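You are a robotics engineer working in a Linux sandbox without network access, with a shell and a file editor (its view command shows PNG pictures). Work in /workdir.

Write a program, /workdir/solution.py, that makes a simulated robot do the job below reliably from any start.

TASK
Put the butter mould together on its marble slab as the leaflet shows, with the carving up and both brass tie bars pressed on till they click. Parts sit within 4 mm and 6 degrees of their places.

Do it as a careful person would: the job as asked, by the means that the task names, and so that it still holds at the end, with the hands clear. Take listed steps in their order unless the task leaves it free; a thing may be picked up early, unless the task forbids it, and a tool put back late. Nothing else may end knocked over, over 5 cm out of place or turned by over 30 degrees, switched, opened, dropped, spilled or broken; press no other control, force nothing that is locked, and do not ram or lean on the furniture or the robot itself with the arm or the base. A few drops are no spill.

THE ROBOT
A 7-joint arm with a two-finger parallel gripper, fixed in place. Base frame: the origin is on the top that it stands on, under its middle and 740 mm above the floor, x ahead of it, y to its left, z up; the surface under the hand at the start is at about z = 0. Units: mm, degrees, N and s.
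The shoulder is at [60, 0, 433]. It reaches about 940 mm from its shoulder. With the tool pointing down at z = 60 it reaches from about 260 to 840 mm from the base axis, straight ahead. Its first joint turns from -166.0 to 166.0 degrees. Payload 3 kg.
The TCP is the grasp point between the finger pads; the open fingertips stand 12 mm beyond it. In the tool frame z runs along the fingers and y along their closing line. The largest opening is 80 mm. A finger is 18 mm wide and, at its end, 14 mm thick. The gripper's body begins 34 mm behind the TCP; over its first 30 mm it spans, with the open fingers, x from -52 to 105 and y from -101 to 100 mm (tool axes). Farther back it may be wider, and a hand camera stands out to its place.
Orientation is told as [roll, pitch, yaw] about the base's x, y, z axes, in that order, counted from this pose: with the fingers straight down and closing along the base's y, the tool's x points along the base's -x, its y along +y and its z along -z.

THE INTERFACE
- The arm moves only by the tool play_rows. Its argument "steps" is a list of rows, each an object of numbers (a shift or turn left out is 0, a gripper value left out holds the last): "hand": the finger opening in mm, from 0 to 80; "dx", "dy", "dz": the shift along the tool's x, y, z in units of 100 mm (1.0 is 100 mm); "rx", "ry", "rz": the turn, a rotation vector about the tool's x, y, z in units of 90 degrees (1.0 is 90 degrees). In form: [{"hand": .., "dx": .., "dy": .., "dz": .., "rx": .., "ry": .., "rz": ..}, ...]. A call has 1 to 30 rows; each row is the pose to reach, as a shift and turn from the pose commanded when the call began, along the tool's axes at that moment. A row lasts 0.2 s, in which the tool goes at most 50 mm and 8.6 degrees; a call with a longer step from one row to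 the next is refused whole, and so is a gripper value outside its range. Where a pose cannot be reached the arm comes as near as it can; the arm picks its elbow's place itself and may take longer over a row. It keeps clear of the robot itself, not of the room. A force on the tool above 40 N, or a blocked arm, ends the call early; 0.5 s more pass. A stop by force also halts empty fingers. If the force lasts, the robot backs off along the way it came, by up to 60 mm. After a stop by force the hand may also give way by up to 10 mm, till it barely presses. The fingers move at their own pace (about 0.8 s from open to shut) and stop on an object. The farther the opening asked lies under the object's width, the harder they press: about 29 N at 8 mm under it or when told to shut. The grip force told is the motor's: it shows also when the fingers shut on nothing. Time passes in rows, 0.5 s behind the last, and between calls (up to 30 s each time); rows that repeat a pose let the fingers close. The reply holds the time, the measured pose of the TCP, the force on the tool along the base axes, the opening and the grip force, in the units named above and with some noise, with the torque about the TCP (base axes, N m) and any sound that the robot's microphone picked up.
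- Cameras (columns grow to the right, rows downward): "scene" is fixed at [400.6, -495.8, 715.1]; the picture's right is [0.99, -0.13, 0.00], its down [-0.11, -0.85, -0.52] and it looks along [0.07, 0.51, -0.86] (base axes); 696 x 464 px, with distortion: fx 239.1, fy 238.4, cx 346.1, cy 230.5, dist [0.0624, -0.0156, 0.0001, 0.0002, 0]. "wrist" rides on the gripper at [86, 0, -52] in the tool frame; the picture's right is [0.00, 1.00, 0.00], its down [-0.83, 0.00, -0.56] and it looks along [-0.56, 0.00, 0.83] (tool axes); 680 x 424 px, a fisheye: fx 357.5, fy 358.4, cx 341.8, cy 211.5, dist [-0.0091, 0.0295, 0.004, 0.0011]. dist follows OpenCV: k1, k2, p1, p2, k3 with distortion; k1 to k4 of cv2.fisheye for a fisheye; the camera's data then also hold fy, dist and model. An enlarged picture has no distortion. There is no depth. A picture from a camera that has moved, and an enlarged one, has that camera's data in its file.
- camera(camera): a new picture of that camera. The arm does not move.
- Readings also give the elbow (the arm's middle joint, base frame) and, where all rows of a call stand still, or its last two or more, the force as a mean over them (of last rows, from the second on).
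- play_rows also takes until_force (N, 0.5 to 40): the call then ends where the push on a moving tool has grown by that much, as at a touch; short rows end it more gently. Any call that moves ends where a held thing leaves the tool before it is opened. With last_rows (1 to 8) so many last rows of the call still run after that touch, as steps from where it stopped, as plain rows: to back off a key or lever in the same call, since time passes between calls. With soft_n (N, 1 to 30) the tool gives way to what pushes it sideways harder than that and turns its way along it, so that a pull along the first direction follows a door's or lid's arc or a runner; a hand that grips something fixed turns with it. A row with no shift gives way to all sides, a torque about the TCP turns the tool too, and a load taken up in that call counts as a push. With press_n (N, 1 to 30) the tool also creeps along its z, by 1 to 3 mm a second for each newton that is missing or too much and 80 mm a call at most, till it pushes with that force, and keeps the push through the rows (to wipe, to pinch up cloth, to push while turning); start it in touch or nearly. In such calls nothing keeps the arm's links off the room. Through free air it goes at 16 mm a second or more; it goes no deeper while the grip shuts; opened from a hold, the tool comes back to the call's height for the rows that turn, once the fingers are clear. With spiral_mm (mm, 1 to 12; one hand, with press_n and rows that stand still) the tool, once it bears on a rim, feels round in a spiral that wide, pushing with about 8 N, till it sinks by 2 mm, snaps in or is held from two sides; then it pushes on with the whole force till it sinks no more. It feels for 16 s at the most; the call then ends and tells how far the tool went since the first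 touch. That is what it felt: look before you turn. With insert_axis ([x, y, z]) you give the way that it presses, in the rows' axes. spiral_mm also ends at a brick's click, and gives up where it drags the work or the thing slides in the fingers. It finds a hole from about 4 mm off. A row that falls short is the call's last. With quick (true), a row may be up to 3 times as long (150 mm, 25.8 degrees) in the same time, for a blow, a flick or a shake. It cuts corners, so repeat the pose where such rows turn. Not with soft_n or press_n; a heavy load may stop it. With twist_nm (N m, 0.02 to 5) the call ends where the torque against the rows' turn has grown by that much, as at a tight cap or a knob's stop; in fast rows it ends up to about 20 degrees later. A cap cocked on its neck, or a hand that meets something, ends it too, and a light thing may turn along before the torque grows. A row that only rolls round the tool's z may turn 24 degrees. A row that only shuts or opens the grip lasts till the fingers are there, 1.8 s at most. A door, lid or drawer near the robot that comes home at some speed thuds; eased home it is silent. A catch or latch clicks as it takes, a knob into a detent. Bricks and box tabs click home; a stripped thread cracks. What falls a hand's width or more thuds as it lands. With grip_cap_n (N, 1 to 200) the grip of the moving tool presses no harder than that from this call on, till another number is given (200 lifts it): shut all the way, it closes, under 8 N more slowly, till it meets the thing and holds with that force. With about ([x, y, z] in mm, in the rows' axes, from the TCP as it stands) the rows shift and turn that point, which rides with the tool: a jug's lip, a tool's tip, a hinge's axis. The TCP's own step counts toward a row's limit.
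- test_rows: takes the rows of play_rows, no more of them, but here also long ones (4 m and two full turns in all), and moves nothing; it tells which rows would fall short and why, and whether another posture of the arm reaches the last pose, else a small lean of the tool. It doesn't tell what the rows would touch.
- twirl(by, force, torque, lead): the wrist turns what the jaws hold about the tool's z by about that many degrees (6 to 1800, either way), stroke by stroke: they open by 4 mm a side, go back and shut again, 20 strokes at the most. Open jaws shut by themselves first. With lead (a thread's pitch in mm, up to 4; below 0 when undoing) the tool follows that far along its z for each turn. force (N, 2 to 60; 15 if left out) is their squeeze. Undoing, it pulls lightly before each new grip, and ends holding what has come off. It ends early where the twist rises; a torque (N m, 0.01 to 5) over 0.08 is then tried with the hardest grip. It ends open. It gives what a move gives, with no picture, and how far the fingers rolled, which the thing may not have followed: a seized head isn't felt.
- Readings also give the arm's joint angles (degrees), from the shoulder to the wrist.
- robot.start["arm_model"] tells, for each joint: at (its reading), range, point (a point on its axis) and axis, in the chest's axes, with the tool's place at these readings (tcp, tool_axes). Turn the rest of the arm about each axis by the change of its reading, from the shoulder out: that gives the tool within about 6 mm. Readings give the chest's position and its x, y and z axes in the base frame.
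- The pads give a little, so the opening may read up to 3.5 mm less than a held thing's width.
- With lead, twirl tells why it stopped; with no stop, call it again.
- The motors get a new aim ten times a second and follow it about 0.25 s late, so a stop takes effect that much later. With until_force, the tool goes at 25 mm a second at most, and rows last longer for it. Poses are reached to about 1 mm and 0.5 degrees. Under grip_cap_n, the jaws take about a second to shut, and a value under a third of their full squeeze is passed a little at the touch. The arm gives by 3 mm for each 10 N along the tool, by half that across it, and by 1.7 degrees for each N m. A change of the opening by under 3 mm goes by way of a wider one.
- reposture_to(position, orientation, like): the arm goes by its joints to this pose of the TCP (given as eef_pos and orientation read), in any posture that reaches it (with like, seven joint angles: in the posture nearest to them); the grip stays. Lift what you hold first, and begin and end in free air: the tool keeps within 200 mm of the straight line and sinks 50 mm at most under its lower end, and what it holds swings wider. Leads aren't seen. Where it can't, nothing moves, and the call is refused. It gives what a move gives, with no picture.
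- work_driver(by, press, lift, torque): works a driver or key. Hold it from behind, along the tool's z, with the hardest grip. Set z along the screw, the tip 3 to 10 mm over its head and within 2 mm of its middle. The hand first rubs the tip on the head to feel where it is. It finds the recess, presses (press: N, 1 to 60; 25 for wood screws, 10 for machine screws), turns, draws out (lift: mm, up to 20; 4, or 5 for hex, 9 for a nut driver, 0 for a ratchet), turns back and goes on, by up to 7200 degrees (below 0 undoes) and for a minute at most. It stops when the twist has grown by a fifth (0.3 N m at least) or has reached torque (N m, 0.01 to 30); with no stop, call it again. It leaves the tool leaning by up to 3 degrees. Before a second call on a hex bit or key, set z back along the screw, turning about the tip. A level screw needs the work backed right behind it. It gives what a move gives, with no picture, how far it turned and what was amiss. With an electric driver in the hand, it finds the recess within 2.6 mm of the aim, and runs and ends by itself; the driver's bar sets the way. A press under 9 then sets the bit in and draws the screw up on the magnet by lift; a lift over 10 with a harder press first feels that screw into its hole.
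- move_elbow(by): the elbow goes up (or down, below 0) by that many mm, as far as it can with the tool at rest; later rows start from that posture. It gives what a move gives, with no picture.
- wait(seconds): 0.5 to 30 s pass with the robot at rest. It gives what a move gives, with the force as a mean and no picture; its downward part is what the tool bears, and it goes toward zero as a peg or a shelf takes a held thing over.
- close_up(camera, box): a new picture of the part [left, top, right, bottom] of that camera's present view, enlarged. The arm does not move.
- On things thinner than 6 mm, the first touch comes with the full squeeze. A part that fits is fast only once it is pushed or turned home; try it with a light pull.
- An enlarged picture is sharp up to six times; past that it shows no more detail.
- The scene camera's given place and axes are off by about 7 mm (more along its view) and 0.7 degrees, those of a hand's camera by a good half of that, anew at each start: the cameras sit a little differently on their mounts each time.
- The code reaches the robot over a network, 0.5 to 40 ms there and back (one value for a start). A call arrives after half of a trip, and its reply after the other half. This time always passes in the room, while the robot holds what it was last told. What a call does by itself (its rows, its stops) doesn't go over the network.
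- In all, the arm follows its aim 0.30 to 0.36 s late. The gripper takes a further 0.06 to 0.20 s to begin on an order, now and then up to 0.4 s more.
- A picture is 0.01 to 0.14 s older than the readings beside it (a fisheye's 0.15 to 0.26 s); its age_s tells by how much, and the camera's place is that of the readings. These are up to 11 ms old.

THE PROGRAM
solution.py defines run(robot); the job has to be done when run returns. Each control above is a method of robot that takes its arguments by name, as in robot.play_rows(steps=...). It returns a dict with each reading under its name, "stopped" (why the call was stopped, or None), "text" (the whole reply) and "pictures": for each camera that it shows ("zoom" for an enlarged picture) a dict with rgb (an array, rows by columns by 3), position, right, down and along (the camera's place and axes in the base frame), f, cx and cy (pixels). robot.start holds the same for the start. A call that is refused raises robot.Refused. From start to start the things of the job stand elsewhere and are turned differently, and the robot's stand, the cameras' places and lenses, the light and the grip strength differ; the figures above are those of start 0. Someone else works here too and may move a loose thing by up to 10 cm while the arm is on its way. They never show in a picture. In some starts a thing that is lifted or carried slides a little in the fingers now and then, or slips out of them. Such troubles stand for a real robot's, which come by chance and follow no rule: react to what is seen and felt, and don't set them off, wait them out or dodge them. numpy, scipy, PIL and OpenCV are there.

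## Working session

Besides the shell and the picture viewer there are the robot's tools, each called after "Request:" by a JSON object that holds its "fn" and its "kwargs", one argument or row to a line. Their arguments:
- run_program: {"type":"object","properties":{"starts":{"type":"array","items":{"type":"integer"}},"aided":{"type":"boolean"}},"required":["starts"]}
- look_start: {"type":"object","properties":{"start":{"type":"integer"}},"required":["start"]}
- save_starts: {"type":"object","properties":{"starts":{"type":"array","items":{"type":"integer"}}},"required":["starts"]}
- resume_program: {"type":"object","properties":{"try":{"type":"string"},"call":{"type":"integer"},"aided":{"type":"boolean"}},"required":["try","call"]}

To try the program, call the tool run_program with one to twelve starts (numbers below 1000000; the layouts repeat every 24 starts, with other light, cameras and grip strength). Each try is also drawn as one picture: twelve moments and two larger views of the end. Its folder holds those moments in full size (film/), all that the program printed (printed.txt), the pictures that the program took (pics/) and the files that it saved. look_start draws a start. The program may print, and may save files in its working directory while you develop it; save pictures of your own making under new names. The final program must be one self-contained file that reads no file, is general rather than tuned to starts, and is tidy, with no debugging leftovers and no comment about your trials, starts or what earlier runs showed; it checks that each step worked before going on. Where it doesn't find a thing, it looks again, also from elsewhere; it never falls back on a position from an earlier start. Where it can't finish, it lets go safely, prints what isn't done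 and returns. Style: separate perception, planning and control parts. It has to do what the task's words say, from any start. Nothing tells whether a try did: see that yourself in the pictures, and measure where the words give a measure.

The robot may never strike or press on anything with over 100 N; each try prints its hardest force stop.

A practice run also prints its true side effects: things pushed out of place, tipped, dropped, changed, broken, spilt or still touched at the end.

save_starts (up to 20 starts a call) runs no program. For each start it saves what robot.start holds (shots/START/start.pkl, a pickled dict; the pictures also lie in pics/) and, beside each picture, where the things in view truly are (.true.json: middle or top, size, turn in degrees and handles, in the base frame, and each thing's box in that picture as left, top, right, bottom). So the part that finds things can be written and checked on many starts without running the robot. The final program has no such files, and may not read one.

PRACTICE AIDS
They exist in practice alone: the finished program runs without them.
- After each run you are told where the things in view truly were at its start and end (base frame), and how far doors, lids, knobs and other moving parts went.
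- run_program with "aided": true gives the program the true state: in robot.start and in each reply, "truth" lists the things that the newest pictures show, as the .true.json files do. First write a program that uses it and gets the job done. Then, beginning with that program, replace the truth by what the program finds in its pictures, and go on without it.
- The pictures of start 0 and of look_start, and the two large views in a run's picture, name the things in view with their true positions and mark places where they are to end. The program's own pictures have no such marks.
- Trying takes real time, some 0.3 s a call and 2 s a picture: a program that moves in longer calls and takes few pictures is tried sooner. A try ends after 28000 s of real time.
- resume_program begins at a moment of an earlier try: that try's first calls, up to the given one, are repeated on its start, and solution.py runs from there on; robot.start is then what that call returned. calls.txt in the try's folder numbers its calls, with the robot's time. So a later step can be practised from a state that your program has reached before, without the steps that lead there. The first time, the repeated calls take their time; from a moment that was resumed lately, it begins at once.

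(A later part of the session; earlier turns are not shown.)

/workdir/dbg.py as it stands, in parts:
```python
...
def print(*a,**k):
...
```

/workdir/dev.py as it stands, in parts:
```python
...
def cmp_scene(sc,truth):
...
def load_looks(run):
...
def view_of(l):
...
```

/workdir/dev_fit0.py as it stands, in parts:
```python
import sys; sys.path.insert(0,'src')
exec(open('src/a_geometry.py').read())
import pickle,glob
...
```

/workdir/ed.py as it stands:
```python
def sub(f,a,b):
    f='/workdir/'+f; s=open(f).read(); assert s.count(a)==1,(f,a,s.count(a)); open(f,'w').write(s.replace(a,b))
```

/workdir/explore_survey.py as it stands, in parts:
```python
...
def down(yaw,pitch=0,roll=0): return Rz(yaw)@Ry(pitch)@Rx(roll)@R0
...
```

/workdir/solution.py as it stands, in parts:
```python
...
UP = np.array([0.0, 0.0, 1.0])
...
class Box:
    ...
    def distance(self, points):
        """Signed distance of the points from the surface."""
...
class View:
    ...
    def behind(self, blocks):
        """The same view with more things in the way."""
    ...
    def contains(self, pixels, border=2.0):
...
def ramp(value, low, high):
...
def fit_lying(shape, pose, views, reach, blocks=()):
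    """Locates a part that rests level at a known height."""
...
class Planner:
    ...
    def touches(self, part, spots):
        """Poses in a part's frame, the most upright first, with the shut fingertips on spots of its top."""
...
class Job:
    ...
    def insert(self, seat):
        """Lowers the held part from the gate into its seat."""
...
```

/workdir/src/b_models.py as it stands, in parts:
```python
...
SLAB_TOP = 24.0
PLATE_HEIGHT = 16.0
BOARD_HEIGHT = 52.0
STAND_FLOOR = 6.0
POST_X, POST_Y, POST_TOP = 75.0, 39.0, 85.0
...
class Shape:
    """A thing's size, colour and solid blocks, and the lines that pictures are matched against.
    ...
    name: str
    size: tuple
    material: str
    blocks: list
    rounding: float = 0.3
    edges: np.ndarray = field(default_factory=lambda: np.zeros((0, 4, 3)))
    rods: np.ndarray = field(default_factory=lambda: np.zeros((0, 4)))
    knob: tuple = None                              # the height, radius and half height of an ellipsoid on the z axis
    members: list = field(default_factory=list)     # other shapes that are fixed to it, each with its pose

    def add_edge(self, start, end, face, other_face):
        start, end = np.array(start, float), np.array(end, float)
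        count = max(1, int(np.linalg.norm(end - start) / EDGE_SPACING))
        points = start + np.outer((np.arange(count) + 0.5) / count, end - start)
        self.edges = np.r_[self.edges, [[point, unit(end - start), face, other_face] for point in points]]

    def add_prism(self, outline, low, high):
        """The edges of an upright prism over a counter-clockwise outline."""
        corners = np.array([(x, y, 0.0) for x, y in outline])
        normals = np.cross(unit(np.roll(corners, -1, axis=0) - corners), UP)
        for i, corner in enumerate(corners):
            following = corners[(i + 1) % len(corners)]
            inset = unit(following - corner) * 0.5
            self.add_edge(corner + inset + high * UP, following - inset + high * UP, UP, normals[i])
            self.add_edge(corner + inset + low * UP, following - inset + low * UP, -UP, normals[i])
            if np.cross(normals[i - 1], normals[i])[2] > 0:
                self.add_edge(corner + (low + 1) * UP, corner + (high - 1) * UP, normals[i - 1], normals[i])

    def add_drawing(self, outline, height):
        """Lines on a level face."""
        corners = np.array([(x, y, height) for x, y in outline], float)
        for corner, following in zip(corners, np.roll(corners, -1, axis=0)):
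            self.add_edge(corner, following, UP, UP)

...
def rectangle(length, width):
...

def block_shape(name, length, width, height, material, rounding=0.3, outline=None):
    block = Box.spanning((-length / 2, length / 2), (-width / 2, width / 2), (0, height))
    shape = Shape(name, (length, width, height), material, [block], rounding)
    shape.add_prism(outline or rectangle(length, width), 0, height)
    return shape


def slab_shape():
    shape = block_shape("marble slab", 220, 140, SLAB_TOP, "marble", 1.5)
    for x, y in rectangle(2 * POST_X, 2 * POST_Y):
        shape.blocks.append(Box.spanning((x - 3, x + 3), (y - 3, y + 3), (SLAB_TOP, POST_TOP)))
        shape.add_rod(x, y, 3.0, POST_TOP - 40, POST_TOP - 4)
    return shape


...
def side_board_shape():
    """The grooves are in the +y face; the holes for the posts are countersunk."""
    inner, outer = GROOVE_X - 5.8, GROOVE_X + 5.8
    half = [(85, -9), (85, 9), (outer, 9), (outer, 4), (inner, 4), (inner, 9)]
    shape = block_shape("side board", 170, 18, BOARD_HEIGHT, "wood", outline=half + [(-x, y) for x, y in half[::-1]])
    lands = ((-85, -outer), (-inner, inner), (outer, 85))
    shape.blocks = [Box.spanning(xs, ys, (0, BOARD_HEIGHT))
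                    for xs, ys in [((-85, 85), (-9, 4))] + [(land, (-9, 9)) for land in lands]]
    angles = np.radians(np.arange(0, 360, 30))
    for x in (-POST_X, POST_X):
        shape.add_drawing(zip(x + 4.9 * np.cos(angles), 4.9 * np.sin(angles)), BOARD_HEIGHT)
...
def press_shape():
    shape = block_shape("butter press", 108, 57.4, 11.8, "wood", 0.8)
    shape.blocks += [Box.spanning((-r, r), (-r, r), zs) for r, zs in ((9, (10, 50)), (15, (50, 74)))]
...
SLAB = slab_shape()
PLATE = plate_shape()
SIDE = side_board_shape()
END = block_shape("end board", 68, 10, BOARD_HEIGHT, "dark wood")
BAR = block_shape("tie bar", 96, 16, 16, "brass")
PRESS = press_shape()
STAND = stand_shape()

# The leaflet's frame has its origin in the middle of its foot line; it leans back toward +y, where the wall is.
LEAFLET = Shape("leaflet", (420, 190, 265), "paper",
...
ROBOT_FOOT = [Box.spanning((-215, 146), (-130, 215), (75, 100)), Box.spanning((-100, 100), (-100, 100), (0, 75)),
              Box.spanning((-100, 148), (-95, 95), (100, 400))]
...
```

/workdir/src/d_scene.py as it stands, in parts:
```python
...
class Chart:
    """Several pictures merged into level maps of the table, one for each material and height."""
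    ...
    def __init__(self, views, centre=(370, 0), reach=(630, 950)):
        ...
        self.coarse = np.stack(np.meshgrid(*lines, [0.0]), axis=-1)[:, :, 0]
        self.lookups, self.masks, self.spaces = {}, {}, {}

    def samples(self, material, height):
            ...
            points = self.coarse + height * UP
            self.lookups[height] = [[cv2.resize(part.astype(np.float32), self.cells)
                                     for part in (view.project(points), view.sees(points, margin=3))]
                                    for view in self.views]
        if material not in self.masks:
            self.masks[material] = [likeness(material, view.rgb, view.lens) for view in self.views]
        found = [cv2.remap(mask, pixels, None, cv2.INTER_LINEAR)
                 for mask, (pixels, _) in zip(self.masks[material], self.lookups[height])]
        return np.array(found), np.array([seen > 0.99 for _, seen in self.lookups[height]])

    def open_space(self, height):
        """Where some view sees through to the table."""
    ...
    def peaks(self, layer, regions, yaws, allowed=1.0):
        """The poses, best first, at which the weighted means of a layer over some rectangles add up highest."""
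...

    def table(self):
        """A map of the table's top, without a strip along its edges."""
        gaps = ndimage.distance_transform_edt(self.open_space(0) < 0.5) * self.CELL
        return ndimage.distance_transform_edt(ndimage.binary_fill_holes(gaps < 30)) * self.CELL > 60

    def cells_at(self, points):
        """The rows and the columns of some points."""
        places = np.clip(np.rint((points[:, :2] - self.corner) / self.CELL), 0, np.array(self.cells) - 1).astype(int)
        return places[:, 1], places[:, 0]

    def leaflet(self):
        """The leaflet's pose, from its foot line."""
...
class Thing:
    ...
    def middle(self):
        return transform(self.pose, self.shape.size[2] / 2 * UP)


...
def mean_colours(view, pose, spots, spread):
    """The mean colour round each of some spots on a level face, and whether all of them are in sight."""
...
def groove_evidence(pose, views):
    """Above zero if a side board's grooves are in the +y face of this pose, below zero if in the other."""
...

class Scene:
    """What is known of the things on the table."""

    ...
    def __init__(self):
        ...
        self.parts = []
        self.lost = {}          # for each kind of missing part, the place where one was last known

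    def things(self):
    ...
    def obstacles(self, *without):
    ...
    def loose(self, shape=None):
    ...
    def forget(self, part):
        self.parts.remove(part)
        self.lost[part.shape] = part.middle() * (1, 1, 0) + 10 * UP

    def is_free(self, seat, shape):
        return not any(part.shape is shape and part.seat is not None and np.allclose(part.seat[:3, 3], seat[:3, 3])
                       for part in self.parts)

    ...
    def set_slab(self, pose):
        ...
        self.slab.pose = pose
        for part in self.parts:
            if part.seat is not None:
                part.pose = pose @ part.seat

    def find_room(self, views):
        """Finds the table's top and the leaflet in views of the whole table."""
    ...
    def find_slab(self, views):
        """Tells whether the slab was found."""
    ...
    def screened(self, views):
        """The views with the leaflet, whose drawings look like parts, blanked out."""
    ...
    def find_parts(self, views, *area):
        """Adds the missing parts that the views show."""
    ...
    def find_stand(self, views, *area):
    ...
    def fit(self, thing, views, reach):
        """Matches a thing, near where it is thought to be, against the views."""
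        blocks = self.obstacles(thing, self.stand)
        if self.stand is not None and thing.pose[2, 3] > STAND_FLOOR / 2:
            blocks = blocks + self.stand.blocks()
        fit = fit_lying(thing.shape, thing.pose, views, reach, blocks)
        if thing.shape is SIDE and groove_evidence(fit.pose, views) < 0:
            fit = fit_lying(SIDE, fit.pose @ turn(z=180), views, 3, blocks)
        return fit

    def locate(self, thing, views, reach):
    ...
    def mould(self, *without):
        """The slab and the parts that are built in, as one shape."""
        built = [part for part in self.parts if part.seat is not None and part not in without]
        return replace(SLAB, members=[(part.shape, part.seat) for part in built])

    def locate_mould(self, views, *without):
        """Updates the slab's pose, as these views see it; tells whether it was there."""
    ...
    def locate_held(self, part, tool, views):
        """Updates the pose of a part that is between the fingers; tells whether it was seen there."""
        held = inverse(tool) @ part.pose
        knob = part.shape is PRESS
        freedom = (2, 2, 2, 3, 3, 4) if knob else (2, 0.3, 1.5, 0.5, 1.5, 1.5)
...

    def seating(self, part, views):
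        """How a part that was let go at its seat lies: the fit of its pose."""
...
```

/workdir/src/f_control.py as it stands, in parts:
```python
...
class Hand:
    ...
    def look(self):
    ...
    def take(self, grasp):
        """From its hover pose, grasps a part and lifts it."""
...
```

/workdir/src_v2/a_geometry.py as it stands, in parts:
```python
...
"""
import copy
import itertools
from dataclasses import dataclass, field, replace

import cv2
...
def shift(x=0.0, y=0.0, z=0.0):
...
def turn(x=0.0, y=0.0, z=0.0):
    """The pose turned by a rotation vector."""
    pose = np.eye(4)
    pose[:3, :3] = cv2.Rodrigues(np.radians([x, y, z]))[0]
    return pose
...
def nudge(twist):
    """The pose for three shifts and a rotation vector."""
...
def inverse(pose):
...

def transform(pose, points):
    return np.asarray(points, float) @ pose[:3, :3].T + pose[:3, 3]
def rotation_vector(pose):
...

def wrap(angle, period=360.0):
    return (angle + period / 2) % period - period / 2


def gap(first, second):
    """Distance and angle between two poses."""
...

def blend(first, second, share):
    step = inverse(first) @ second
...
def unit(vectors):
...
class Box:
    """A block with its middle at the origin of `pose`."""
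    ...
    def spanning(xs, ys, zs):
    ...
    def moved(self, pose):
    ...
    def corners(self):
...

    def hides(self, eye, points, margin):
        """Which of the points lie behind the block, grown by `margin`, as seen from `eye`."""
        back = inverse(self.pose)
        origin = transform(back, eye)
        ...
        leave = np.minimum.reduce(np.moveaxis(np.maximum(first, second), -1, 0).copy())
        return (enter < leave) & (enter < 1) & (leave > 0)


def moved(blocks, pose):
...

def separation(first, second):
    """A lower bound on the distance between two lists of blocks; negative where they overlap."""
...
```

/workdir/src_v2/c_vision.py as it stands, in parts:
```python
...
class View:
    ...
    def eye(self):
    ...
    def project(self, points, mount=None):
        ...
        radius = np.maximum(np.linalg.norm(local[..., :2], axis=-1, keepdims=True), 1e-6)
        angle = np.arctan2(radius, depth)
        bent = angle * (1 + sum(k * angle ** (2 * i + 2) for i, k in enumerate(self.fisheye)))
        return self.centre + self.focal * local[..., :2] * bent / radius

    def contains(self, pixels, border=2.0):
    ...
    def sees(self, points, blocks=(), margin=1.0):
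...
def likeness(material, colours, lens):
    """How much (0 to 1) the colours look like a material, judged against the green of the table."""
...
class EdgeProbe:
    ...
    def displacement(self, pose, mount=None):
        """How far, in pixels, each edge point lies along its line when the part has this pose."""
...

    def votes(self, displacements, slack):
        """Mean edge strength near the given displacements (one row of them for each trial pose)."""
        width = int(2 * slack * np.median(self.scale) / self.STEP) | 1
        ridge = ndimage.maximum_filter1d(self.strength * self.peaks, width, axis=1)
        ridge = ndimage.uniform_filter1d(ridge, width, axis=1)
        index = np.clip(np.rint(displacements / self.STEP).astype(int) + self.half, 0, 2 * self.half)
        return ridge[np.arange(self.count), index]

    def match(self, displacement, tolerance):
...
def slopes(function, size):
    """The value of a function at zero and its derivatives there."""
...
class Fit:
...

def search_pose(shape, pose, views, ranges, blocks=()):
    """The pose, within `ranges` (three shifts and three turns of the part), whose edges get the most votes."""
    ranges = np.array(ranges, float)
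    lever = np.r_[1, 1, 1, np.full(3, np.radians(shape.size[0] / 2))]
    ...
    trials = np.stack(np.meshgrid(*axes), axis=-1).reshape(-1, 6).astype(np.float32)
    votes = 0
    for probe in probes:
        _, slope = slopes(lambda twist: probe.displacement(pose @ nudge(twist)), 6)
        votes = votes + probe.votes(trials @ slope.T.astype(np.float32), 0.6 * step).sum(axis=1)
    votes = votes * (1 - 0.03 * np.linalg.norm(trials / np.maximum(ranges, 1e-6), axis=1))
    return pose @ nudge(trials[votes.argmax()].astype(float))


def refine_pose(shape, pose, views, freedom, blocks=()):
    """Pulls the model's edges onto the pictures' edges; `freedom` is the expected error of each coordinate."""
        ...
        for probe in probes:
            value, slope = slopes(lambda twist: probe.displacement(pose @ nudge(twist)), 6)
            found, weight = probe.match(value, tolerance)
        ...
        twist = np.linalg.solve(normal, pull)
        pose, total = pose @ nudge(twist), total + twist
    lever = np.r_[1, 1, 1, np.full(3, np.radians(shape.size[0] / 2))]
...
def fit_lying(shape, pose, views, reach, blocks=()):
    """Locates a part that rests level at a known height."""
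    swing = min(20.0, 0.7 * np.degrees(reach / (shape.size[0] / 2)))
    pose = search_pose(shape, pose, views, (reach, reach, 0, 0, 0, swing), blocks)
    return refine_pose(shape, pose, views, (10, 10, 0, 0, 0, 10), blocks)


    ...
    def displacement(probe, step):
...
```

```bash
cd /workdir && python3 - <<'E'
from ed import sub
# ---------- geometry
sub('src/a_geometry.py','''import copy
import itertools
from dataclasses''','''import copy
import itertools
from contextlib import contextmanager
from dataclasses''')
sub('src/a_geometry.py','''def transform(pose, points):''','''def nudged(pose, twist, pivot):
    """A pose shifted along and turned about the axes `pivot`, which are given in its own frame."""
    return pose @ pivot @ nudge(twist) @ inverse(pivot)


def transform(pose, points):''')
sub('src/a_geometry.py','''def wrap(angle, period=360.0):
    return (angle + period / 2) % period - period / 2
''','''def lean_of(tool):
    """The angle between the fingers and the way down."""
    return np.degrees(np.arccos(np.clip(-tool[2, 2], -1, 1)))


def wrap(angle, period=360.0):
    return (angle + period / 2) % period - period / 2
''')
sub('src/a_geometry.py','''def blend(first''','''def is_near(first, second, distance, angle):
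    apart, turned = gap(first, second)
    return apart < distance and turned < angle


def blend(first''')
sub('src/a_geometry.py','''    def hides(self, eye, points, margin):
        """Which of the points lie behind the block, grown by `margin`, as seen from `eye`."""
        back''','''    def entry(self, eye, points, margin=0.0):
        """At what share of its length each line from `eye` through a point enters the block, grown by `margin`."""
        back''')
sub('src/a_geometry.py','''        return (enter < leave) & (enter < 1) & (leave > 0)
''','''        return np.where((enter < leave) & (leave > 0), enter, np.inf)

    def hides(self, eye, points, margin):
        return self.entry(eye, points, margin) < 1
''')
sub('src/a_geometry.py','''def separation(first''','''def corners_of(blocks):
    return np.concatenate([block.corners() for block in blocks])


def lowest(blocks):
    return min(block.pose[2, 3] - np.abs(block.pose[2, :3]) @ block.half for block in blocks)


def separation(first''')
sub('src/a_geometry.py','''    pose[:3, :3] = cv2.Rodrigues(np.radians([x, y, z]))[0]''','''    pose[:3, :3] = cv2.Rodrigues(np.radians([x, y, z], dtype=float))[0]''')
# ---------- models
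sub('src/b_models.py','''    members: list = field(default_factory=list)     # other shapes that are fixed to it, each with its pose
''','''    members: list = field(default_factory=list)     # other shapes that are fixed to it, each with its pose
    reversible: bool = False                        # whether it is the same upside down

    def middle(self):
        return shift(z=self.size[2] / 2)

    def turned(self, pose, heading):
        """The pose after a turn about the shape's own middle."""
        return pose @ self.middle() @ heading @ inverse(self.middle())

    def righted(self, pose):
        return self.turned(pose, turn(y=180)) if self.reversible and pose[2, 2] < 0 else pose

    def resting(self, heading):
        """The pose, with this heading, at which it touches the table and has its middle over the origin."""
        pose = heading @ inverse(self.middle())
        return shift(z=-lowest(moved(self.blocks, pose))) @ pose
''')
sub('src/b_models.py','''def block_shape(name, length, width, height, material, rounding=0.3, outline=None):
    block = Box.spanning((-length / 2, length / 2), (-width / 2, width / 2), (0, height))
    shape = Shape(name, (length, width, height), material, [block], rounding)
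''','''def block_shape(name, length, width, height, material, outline=None, **options):
    block = Box.spanning((-length / 2, length / 2), (-width / 2, width / 2), (0, height))
    shape = Shape(name, (length, width, height), material, [block], **options)
''')
sub('src/b_models.py','"marble", 1.5)','"marble", rounding=1.5)')
sub('src/b_models.py','11.8, "wood", 0.8)','11.8, "wood", rounding=0.8)')
sub('src/b_models.py','''    shape = block_shape("side board", 170, 18, BOARD_HEIGHT, "wood", outline=half + [(-x, y) for x, y in half[::-1]])
''','''    outline = half + [(-x, y) for x, y in half[::-1]]
    shape = block_shape("side board", 170, 18, BOARD_HEIGHT, "wood", outline, reversible=True)
''')
sub('src/b_models.py','BOARD_HEIGHT, "dark wood")','BOARD_HEIGHT, "dark wood", reversible=True)')
sub('src/b_models.py','''# The leaflet's frame''','''# A part that has fallen over is brought upright again, if need be by way of standing on its end.
UPRIGHT, ON_END, LYING = range(3)
HEADINGS = (turn(), turn(y=180), turn(y=90), turn(y=-90), turn(x=90), turn(x=-90))


def attitude(shape, pose):
    if shape.righted(pose)[2, 2] > 0.75:
        return UPRIGHT
    return ON_END if abs(pose[2, 0]) > 0.75 and shape is not PRESS else LYING


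# The leaflet's frame''')
# ---------- vision
sub('src/c_vision.py','''        angle = np.arctan2(radius, depth)
        bent = angle * (1 + sum(k * angle ** (2 * i + 2) for i, k in enumerate(self.fisheye)))
        return self.centre + self.focal * local[..., :2] * bent / radius
''','''        return self.centre + self.focal * local[..., :2] * (self.bend(np.arctan2(radius, depth)) / radius)

    def bend(self, angle):
        return angle * np.polyval(np.r_[self.fisheye[::-1], 1], angle * angle)

    def rays(self, pixels):
        """The directions in which pixels of a fisheye picture look."""
        flat, angles = (pixels - self.centre) / self.focal, np.linspace(0, 1.4, 100)
        angle = np.interp(np.linalg.norm(flat, axis=-1, keepdims=True), self.bend(angles), angles)
        return np.concatenate([np.sin(angle) * unit(flat), np.cos(angle)], axis=-1) @ self.pose()[:3, :3].T
''')
sub('src/c_vision.py','''def search_pose(shape, pose, views, ranges, blocks=()):
    """The pose, within `ranges` (three shifts and three turns of the part), whose edges get the most votes."""
''','''def search_pose(shape, pose, views, ranges, blocks=(), pivot=np.eye(4)):
    """The pose, within `ranges` (three shifts and three turns about `pivot`), whose edges get the most votes."""
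''')
sub('src/c_vision.py','''    votes = 0
    for probe in probes:
        _, slope = slopes(lambda twist: probe.displacement(pose @ nudge(twist)), 6)
        votes = votes + probe.votes(trials @ slope.T.astype(np.float32), 0.6 * step).sum(axis=1)
    votes = votes * (1 - 0.03 * np.linalg.norm(trials / np.maximum(ranges, 1e-6), axis=1))
    return pose @ nudge(trials[votes.argmax()].astype(float))


def refine_pose(shape, pose, views, freedom, blocks=()):''','''    votes = 0
    for probe in probes:
        _, slope = slopes(lambda twist: probe.displacement(nudged(pose, twist, pivot)), 6)
        votes = votes + probe.votes(trials, slope.astype(np.float32), 0.6 * step)
    votes = votes * (1 - 0.03 * np.linalg.norm(trials / np.maximum(ranges, 1e-6), axis=1))
    return nudged(pose, trials[votes.argmax()], pivot)


def refine_pose(shape, pose, views, freedom, blocks=(), pivot=np.eye(4)):''')
sub('src/c_vision.py','''    def votes(self, displacements, slack):
        """Mean edge strength near the given displacements (one row of them for each trial pose)."""
''','''    def votes(self, trials, slope, slack):
        """For each trial step of the pose, the sum of the edge strengths near where it puts the points."""
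''')
sub('src/c_vision.py','''        index = np.clip(np.rint(displacements / self.STEP).astype(int) + self.half, 0, 2 * self.half)
        return ridge[np.arange(self.count), index]
''','''        return sum(line.take(np.rint(trials @ rate / self.STEP).astype(int) + self.half, mode="clip")
                   for line, rate in zip(ridge, slope))
''')
sub('src/c_vision.py','''            value, slope = slopes(lambda twist: probe.displacement(pose @ nudge(twist)), 6)''','''            value, slope = slopes(lambda twist: probe.displacement(nudged(pose, twist, pivot)), 6)''')
sub('src/c_vision.py','pose, total = pose @ nudge(twist), total + twist','pose, total = nudged(pose, twist, pivot), total + twist')
sub('src/c_vision.py','''    """Locates a part that rests level at a known height."""
    swing = min(20.0, 0.7 * np.degrees(reach / (shape.size[0] / 2)))
    pose = search_pose(shape, pose, views, (reach, reach, 0, 0, 0, swing), blocks)
    return refine_pose(shape, pose, views, (10, 10, 0, 0, 0, 10), blocks)
''','''    """Locates a thing whose height and tilt are known."""
    swing = min(20.0, 0.7 * np.degrees(reach / (shape.size[0] / 2)))
    level = shape.middle() @ turn(*-rotation_vector(pose))
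    pose = search_pose(shape, pose, views, (reach, reach, 0, 0, 0, swing), blocks, level)
    return refine_pose(shape, pose, views, (10, 10, 0, 0, 0, 10), blocks, level)
''')
# ---------- chart memory
sub('src/d_scene.py','''            self.lookups[height] = [[cv2.resize(part.astype(np.float32), self.cells)
                                     for part in (view.project(points), view.sees(points, margin=3))]
                                    for view in self.views]
        if material not in self.masks:
            self.masks[material] = [likeness(material, view.rgb, view.lens) for view in self.views]
        found = [cv2.remap(mask, pixels, None, cv2.INTER_LINEAR)
                 for mask, (pixels, _) in zip(self.masks[material], self.lookups[height])]
        return np.array(found), np.array([seen > 0.99 for _, seen in self.lookups[height]])
''','''            self.lookups[height] = [(view.project(points).astype(np.float32), np.float32(view.sees(points, margin=3)))
                                    for view in self.views]
        found = [cv2.remap(likeness(material, view.rgb, view.lens), cv2.resize(pixels, self.cells), None, cv2.INTER_LINEAR)
                 for view, (pixels, _) in zip(self.views, self.lookups[height])]
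        return np.array(found), np.array([cv2.resize(seen, self.cells) > 0.99 for _, seen in self.lookups[height]])
''')
sub('src/d_scene.py','self.lookups, self.masks, self.spaces = {}, {}, {}','self.lookups, self.spaces = {}, {}')
E
export OMP_NUM_THREADS=1 OPENBLAS_NUM_THREADS=1; cat > t4.py <<'E'
from dev import *
import resource
for run in sys.argv[1:]:
    L=load_looks(run)
    E=[l for l in L if l['n']<55 and 'calibrate' not in l['by']]
    for l in E: l['mount']=E[-1]['mount']; l['table']=E[-1]['table']
    views=[view_of(l) for l in E]; t=time.time()
    sc=Scene(); sc.find_room(views[:10]); sc.find_slab(views[:10]); sc.find_stand(views[:10]); sc.find_stand(views); sc.find_parts(views)
    truth={}
    for l in L[:16]:
        for x in l['truth'] or []: truth[(x['name'],tuple(x['centre']))]=x
    print(run,len(views),'%.0fs'%(time.time()-t),resource.getrusage(0).ru_maxrss//1024,'MB',cmp_scene(sc,list(truth.values())))
E
python3 t4.py runs/017_start2 runs/018_start{3,13}
```

```text
runs/017_start2 12 13s 206 MB slab 4/-0, leaflet 4/0, stand 1/-0, side 3/-1, side 2/-1, end 1/-0, end 3/0, bar 3/-1, bar 2/-1, plate 2/-0, press 3/0
runs/018_start3 12 12s 221 MB slab 2/-0, leaflet 1/2, stand 2/0, side 2/0, side 1/0, end 1/0, end 1/-0, bar 2/-1, bar 2/0, plate 2/-0, press 1/0
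runs/018_start13 12 13s 221 MB slab 0/-1, leaflet 6/-1, stand 0/-1, side 3/-1, side 2/-1, end 1/-1, end 1/-1, bar 3/-1, !!bar 12/-2, plate 1/-1, press 1/-1
```

```bash
cd /workdir && cat > build.sh <<'E'
#!/bin/bash
# build.sh [extra dev files]
cd /workdir; LC_ALL=C; export LC_ALL
cat $(ls src/*.py | sort) "$@" > solution.py && (cd /tmp && python3 -c "import sys; sys.path.insert(0,'/workdir'); import solution") && wc -l solution.py
E
chmod +x build.sh
cat > src/ca_fallen.py <<'E'


# ======================================================================================
# Perception: parts that may lie in any way
# ======================================================================================


class Clues:
    """What one view tells about a part that is sought near a place.

    The picture is redrawn without distortion, at one pixel to the mm at that place.
    """

    RADIUS = 250

    def __init__(self, view, place, material, things):
        eye = view.eye()
        along = unit(place - eye)
        right = unit(np.cross(view.pose()[:3, 1], along))
        camera = shift(*eye)
        camera[:3, :3] = np.column_stack([right, np.cross(along, right), along])
        self.eye, self.focal, self.back = eye, np.linalg.norm(place - eye), inverse(camera)

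        line = np.arange(-self.RADIUS, self.RADIUS) / self.focal
        ends = transform(camera, np.stack(np.meshgrid(line, line, [1.0]), axis=-1)[:, :, 0])
        pixels = view.project(ends)
        colours = view.colours(pixels)
        depth, alike = self._known(ends[::2, ::2], view.covers, material, things)
        self.depth = cv2.resize(depth, pixels.shape[:2], interpolation=cv2.INTER_NEAREST) * view.contains(pixels)
        like = likeness(material, colours, view.lens)
        self.fill = like * (1 - 0.7 * cv2.resize(alike, pixels.shape[:2])) - (1 - like)
        self.edges = self._edges(colours)
        self.maps = None

    def _known(self, ends, covers, material, things):
        """The depth of the known things, and where they have a colour like the part's."""
        depth, alike = np.full(ends.shape[:2], 2000.0), np.zeros(ends.shape[:2])
        blocks = [(block, False) for block in covers]
        blocks += [(block, thing.shape.material[-4:] == material[-4:]) for thing in things for block in thing.blocks()]
        for block, similar in blocks:
            entry = block.entry(self.eye, ends, 1.0)
            alike[entry < depth] = similar
            depth = np.minimum(depth, entry)
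        return depth.astype(np.float32), alike.astype(np.float32)

    @staticmethod
    def _edges(colours):
        """Edge strength (0 to 1), and its product with the cosine and the sine of twice the edge normal's angle."""
        grey = colours.mean(axis=2, keepdims=True)
        vivid = (grey + 2.5 * (colours - grey)) / np.sqrt(3)
        down, across = np.gradient(vivid, axis=(0, 1)) / (20 + cv2.blur(grey, (9, 9)))[..., None]
        terms = np.dstack([across ** 2 + down ** 2, across ** 2 - down ** 2, 2 * across * down])
        terms = cv2.GaussianBlur(terms.reshape(*colours.shape[:2], 3, 3).sum(axis=3), (0, 0), 0.8)
        return terms / (terms[..., :1] + 0.025 ** 2)

    def focus(self, blur):
        """Sets how far off, in pixels, an edge may be and still count."""
        edges = cv2.GaussianBlur(self.edges, (0, 0), blur)
        fill = cv2.GaussianBlur(self.fill, (0, 0), blur) - 0.5 * edges[..., 0]
        self.maps = np.dstack([self.depth, fill, edges[..., 1:] * np.hypot(1, blur / 2)]).astype(np.float32)

    def project(self, poses, points):
        """Pixels and depths of a part's points, for many poses."""
        poses = (self.back @ poses).astype(np.float32)
        local = points.astype(np.float32) @ poses[:, :3, :3].swapaxes(1, 2) + poses[:, None, :3, 3]
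        local[..., :2] = local[..., :2] * (np.float32(self.focal) / local[..., 2:]) + self.RADIUS
        return local

    def read(self, spots):
        """The maps at some pixels; zero where the spots are hidden."""
        values = cv2.remap(self.maps, np.ascontiguousarray(spots[..., :2]), None, cv2.INTER_NEAREST)
        return values[..., 1:] * (values[..., :1] + 4 > spots[..., 2:])

    def score(self, poses, half, inner):
        """How well the part's colour fills its outline and edges lie along those of its main block."""
        fill = self.read(self.project(poses, inner))[..., 0].mean(axis=1)
        sides = [(axis, np.insert(signs, axis, 0)) for axis in range(3) for signs in rectangle(2, 2)]
        ends = np.array([(signs + way * np.eye(3)[axis]) * half for way in (-1, 1) for axis, signs in sides])
        first, second = np.split(self.project(poses, ends), 2, axis=1)
        eyes = np.einsum("nji,nj->ni", poses[:, :3, :3], self.eye - poses[:, :3, 3])
        facing = np.stack([(eyes * signs > half).any(axis=1) for _, signs in sides], axis=1)
        shares = np.linspace(0.08, 0.92, 8, dtype=np.float32)[:, None]
        spots = first[:, :, None] + shares * (second - first)[:, :, None]
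        found = self.read(spots.reshape(len(poses), -1, 3)).reshape(spots.shape).mean(axis=2)
        x, y = np.moveaxis(second - first, -1, 0)[:2]
        length = np.hypot(x, y) + 1e-3
        along = ((y * y - x * x) * found[..., 1] - 2 * x * y * found[..., 2]) / length
        return 0.6 * fill + (along * facing).sum(axis=1) / (length * facing).sum(axis=1).clip(1)


class Hunt:
    """Searches all the ways in which a part could lie near a place, among the known things."""

    REACH = 190
    INSET = 2.5

    def __init__(self, shape, place, views, things):
        self.shape, self.place = shape, place
        self.clues = [Clues(view, place, shape.material, things) for view in views]
        self.half = np.array(shape.size) / 2
        self.random = np.random.default_rng(0)
        blocks = [Box(np.eye(4), self.half)] + moved(shape.blocks[1:] if shape.knob else [], inverse(shape.middle()))
        self.inner = np.concatenate([self._grid(block) for block in blocks])

        line = np.arange(-Clues.RADIUS, Clues.RADIUS, 2.0)
        ground = np.stack(np.meshgrid(place[0] + line, place[1] + line, [0.0], indexing="ij"), axis=-1)[:, :, 0]
        self.ground = np.zeros(ground.shape[:2] + (2,))     # how low a part can sink, and how high it can rest
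        for thing in things:
            for block in thing.blocks():
                top = 1e5 * (1 - block.entry(place * (1, 1, 0) + 1e5 * UP, ground))
                sink = np.minimum(top, STAND_FLOOR) if thing.shape is STAND else top
                self.ground = np.maximum(self.ground, np.dstack([sink, top]))

    def _grid(self, block):
        lines = [np.linspace(-1, 1, int(half / 11) + 2) * (half - self.INSET) for half in block.half]
        return transform(block.pose, list(itertools.product(*lines)))

    def gaps(self, poses):
        """For each pose, the heights of its inner points over the ground."""
        points = self.inner @ poses[:, :3, :3].swapaxes(1, 2) + poses[:, None, :3, 3]
        cells = ((points[..., :2] - self.place[:2] + Clues.RADIUS + 1) / 2).astype(int).clip(0, len(self.ground) - 1)
        return points[..., 2:] - self.ground[cells[..., 0], cells[..., 1]] - self.INSET

    def scores(self, poses):
        """Poses are those of the part's middle.  It can neither sink into things nor hang in the air."""
        scores = []
        for some in np.array_split(poses, len(poses) // 2000 + 1):
            gaps = self.gaps(some)
            sunk, hanging = ramp(-gaps[..., 0], 1, 6).mean(axis=1), ramp(gaps[..., 1].min(axis=1), 5, 40)
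            scores.append(np.mean([clues.score(some, self.half, self.inner) for clues in self.clues], axis=0)
                          - 1.5 * sunk - 0.5 * hanging)
        return np.concatenate(scores)

    def seeds(self, count):
        """Random resting poses whose middles show the part's colour."""
        poses = np.tile(np.eye(4), (count, 1, 1))
        leans = self.random.normal(0, 20, (count, 3)) * (self.random.random((count, 1)) < 0.4)
        spins = np.outer(self.random.uniform(0, 360, count), UP)
        headings = np.array(HEADINGS)[self.random.integers(len(HEADINGS), size=count), :3, :3]
        poses[:, :3, :3] = (Rotation.from_rotvec(spins, degrees=True) * Rotation.from_rotvec(leans, degrees=True)
                            ).as_matrix() @ headings

        spots = self.place * (1, 1, 0) + self.random.uniform((-self.REACH, -self.REACH, 3), (self.REACH, self.REACH, 110),
                                                             (30000, 3))
        fill = np.mean([clues.read(clues.project(np.eye(4)[None], spots))[0, :, 0] for clues in self.clues], axis=0)
        odds = np.exp(7 * fill)
        poses[:, :2, 3] = spots[self.random.choice(len(spots), count, p=odds / odds.sum()), :2]
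        gaps = self.gaps(poses)
        share = self.random.choice([0.0, 0.15], count)
        rests = np.sort(gaps, axis=1)[np.arange(count), (share * gaps.shape[1]).astype(int)]
        poses[:, 2, 3] = -np.where(self.random.random(count) < 0.3, rests[:, 0], rests[:, 1])
        return poses

    def climb(self, poses, rounds, tries, strides):
        """Improves each pose by random steps, half of which keep its height and its tilt."""
        scores, rows = self.scores(poses), np.arange(len(poses))
        levers = np.sqrt(self.half @ self.half - self.half ** 2) + (20 if self.shape.knob else 0)
        for _ in range(rounds):
            trials = np.repeat(poses, tries, axis=0)
            steps = self.random.normal(size=(len(trials), 6)) * np.exp(self.random.uniform(*np.log(strides), (len(trials), 1)))
            spins = np.einsum("nij,nj->ni", trials[:, :3, :3], steps[:, 3:] / levers)
            steps[::2, 2] = spins[::2, :2] = 0
            trials[:, :3, 3] += steps[:, :3]
            trials[:, :3, :3] = Rotation.from_rotvec(spins).as_matrix() @ trials[:, :3, :3]
            merits = self.scores(trials).reshape(len(poses), tries)
            best = rows * tries + merits.argmax(axis=1)
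            poses = np.where((merits.max(axis=1) > scores)[:, None, None], trials[best], poses)
            scores = np.maximum(scores, merits.max(axis=1))
        return poses, scores

    def distinct(self, poses, scores, count):
        """The best poses that differ from each other in the room that they take up."""
        forms = np.c_[poses[:, :3, 3], (poses[:, :3, :3] * self.half @ poses[:, :3, :3].swapaxes(1, 2)).reshape(-1, 9)]
        if self.shape.knob:
            forms = np.c_[forms, 20 * poses[:, :3, 2]]
        chosen, left = [], np.argsort(-scores)
        while len(left) and len(chosen) < count:
            chosen.append(left[0])
            left = left[np.linalg.norm(forms[left] - forms[left[0]], axis=1) > 8]
        return poses[chosen]

    def best(self, count):
        """The likeliest poses of the part."""
        for clues in self.clues:
            clues.focus(3.0)
        poses = self.seeds(30000)
        poses = self.distinct(poses, self.scores(poses), 200)
        poses = self.distinct(*self.climb(poses, 14, 12, (1.5, 10)), 30)
        for clues in self.clues:
            clues.focus(1.2)
        return self.distinct(*self.climb(poses, 20, 24, (0.4, 5)), count) @ inverse(self.shape.middle())
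E
python3 - <<'E'
from ed import sub
f='src/d_scene.py'
sub(f,'''    def table(self):
        """A map of the table's top, without a strip along its edges."""
        gaps = ndimage.distance_transform_edt(self.open_space(0) < 0.5) * self.CELL
        return ndimage.distance_transform_edt(ndimage.binary_fill_holes(gaps < 30)) * self.CELL > 60
''','''    def table(self):
        """A map of the table's top, without a strip along its edges."""
        gaps = ndimage.distance_transform_edt(self.open_space(0) < 0.5) * self.CELL
        return ndimage.distance_transform_edt(ndimage.binary_fill_holes(gaps < 30)) * self.CELL > 60

    def blobs(self, material):
        """Places where something of this material lies on the table, the plainest first."""
        layer = self.layer(material, 10) * (1 - self.open_space(4))
        table_near = ramp(ndimage.uniform_filter(self.open_space(0), 60), 0.3, 0.5)
        return [pose[:3, 3] for _, pose in self.peaks(layer, [(1.0, (-20, 20), (-20, 20))], [0], table_near)]
''')
sub(f,'''        return transform(self.pose, self.shape.size[2] / 2 * UP)
''','''        return (self.pose @ self.shape.middle())[:3, 3]

    def attitude(self):
        return attitude(self.shape, self.pose)
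''')
sub(f,'''class Scene:
''','''def mark_evidence(shape, pose, views):
    """Above zero if the views show a part's dark marks where this pose has them, below zero if that face is bare."""
    normal, marks, bare, spread = MARKS[shape]
    contrasts = []
    for view in views:
        colours, seen = mean_colours(view, pose, marks + bare, spread)
        if seen and unit(transform(inverse(pose), view.eye())) @ normal > 0.3:
            shades = np.log(colours.mean(axis=1) + 4).reshape(-1, 2)
            contrasts.append((shades[1:].min(axis=0) - shades[0]).min())
    return float(np.median(contrasts)) - 0.06 if contrasts else 0.0


def levelled(shape, pose):
    """A pose that is all but level, made quite level, and set on the surface that it all but touches."""
    middle = pose @ shape.middle()
    up = middle[:3, np.abs(middle[2, :3]).argmax()]
    lean = np.degrees(np.cross(up * np.sign(up[2]), UP))
    if np.linalg.norm(lean) > 5:
        return pose
    pose = shift(*middle[:3, 3]) @ turn(*lean) @ shift(*-middle[:3, 3]) @ pose
    drop = min(np.array([0, STAND_FLOOR, STAND.size[2], SLAB_TOP]) - lowest(moved(shape.blocks, pose)), key=abs)
    return shift(z=drop) @ pose if abs(drop) < 3 else pose


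class Scene:
''')
sub(f,"self.lost = {}          # for each kind of missing part, the place where one was last known","self.leads = []         # places near which a missing part may lie")
sub(f,'''        self.lost[part.shape] = part.middle() * (1, 1, 0) + 10 * UP
''','''        self.leads.append(part.middle() * (1, 1, 0) + 20 * UP)

    def built(self, shape=None):
        return [part for part in self.parts if part.seat is not None and shape in (None, part.shape)]
''')
sub(f,'''        return not any(part.shape is shape and part.seat is not None and np.allclose(part.seat[:3, 3], seat[:3, 3])
                       for part in self.parts)''','''        return not any(np.allclose(part.seat[:3, 3], seat[:3, 3]) for part in self.built(shape))''')
sub(f,'''        for part in self.parts:
            if part.seat is not None:
                part.pose = pose @ part.seat''','''        for part in self.built():
            part.pose = pose @ part.seat''')
sub(f,'''        blocks = self.obstacles(thing, self.stand)
        if self.stand is not None and thing.pose[2, 3] > STAND_FLOOR / 2:
            blocks = blocks + self.stand.blocks()
        fit = fit_lying(thing.shape, thing.pose, views, reach, blocks)
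        if thing.shape is SIDE and groove_evidence(fit.pose, views) < 0:
            fit = fit_lying(SIDE, fit.pose @ turn(z=180), views, 3, blocks)
        return fit
''','''        blocks = self.obstacles(thing)
        fit = fit_lying(thing.shape, thing.pose, views, reach, blocks)
        if thing.shape is SIDE and thing.attitude() == UPRIGHT and groove_evidence(fit.pose, views) < 0:
            fit = fit_lying(SIDE, fit.pose @ turn(z=180), views, 3, blocks)
        return fit

    def find_fallen(self, shape, place, views):
        """Adds a missing part that lies, in whatever way, near a place; tells which, or None."""
        blocks, views = self.obstacles(), self.screened(views)
        hunt, best, part = Hunt(shape, place, views, self.things()), 0.7, None
        for pose, heading in itertools.product(hunt.best(4), LOOKALIKES[shape][:2]):
            fit = refine_pose(shape, shape.turned(pose, heading), views, (3, 3, 3, 5, 5, 5), blocks, shape.middle())
            merit = fit.support + hunt.scores((fit.pose @ shape.middle())[None])[0]
            if merit > best and fit.support > 0.8 * self.SUPPORT and fit.doubt < 4:
                best, part = merit, Thing(shape, shape.righted(levelled(shape, fit.pose)))
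        if part is not None:
            self.parts.append(part)
        return part

    def orient(self, part, views):
        """Settles which face of a bar has the holes, or of the plate the carving."""
        views = [view.behind(self.obstacles(part)) for view in views]
        poses = [part.shape.turned(part.pose, heading) for heading in LOOKALIKES[part.shape]]
        part.pose = max(poses, key=lambda pose: mark_evidence(part.shape, pose, views) + 0.01 * pose[2, 2])

    def review(self, place, views):
        """Follows the things near a place that may have been knocked, and forgets the parts that are gone."""
        if np.linalg.norm(self.slab.middle() - place) < 250:
            self.locate_mould(views)
        for thing in filter(None, [self.stand] + self.loose()):
            if np.linalg.norm(thing.middle() - place) < 200:
                fit = self.fit(thing, views, 12)
                if fit.support > 0.8 * self.SUPPORT:
                    thing.pose = fit.pose
                elif fit.count > 40 and thing is not self.stand:
                    self.forget(thing)

    def strays(self, shape, views):
        """Places where views of the whole table show a part's material, but nothing is known."""
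        places = []
        for place in Chart(self.screened(views)).blobs(shape.material):
            known = min(block.distance(place + 5 * UP) for block in self.obstacles() + ROBOT_FOOT)
            if known > 15 and all(np.linalg.norm(place - other) > 120 for other in places):
                places.append(place + 20 * UP)
        return places[:2]
''')
sub(f,'''        built = [part for part in self.parts if part.seat is not None and part not in without]
        return replace(SLAB, members=[(part.shape, part.seat) for part in built])''','''        return replace(SLAB, members=[(part.shape, part.seat) for part in self.built() if part not in without])''')
s=open('/workdir/'+f).read()
a=s.index('        held = inverse(tool) @ part.pose\n'); b=s.index('    def seating')
s=s[:a]+'''        shape, held, knob = part.shape, inverse(tool) @ part.pose, part.shape is PRESS
        pivot = shape.middle() @ turn(*-rotation_vector(held))
        freedom = (2, 2, 2, 3, 3, 4) if knob else (2, 0.3, 1.5, 0.5, 1.5, 1.5)
        best = refine_pose(shape, part.pose, views, freedom, (), pivot)
        bar = best.support + 0.08
        for swings, good in (((0, -10, 10, -20, 20), 0.75), (range(-90, 91, 10), self.SUPPORT)):
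            for swing in swings if best.support < good else ():
                start = search_pose(shape, tool @ turn(y=swing) @ held, views, (7, 6 * knob, 8, 0, 6, 6 * knob), (), pivot)
                fit = refine_pose(shape, start, views, freedom, (), pivot)
                if fit.support > bar and fit.count > 30:
                    best, bar = fit, fit.support
        if best.support > self.SUPPORT:
            part.pose = best.pose
        return best.support > self.SUPPORT

'''+s[b:]
open('/workdir/'+f,'w').write(s)
sub('src/b_models.py','''# A part that has fallen over''','''# The turns that leave a part's outline as it is, and the dark marks that tell its faces apart: the normal of
# their face, their two places, places that are bare, and how far round each place the shade is taken.
LOOKALIKES = {SIDE: [turn(), turn(z=180)], END: [turn()], PRESS: [turn()], PLATE: [turn(), turn(x=180)],
              BAR: [turn(x=roll) for roll in (0, 90, 180, 270)]}
MARKS = {PLATE: (UP, [(x, 0, PLATE_HEIGHT) for x in (-33, 33)],
                 [(x, y, PLATE_HEIGHT) for y in (-14, 14) for x in (-33, 33)], 2.5),
         BAR: (-UP, [(x, 0, 0) for x in (-POST_Y, POST_Y)], [(x, 0, 0) for x in (-28, 28)], 1.2)}

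# A part that has fallen over''')
E
```

```text
(no output)
```

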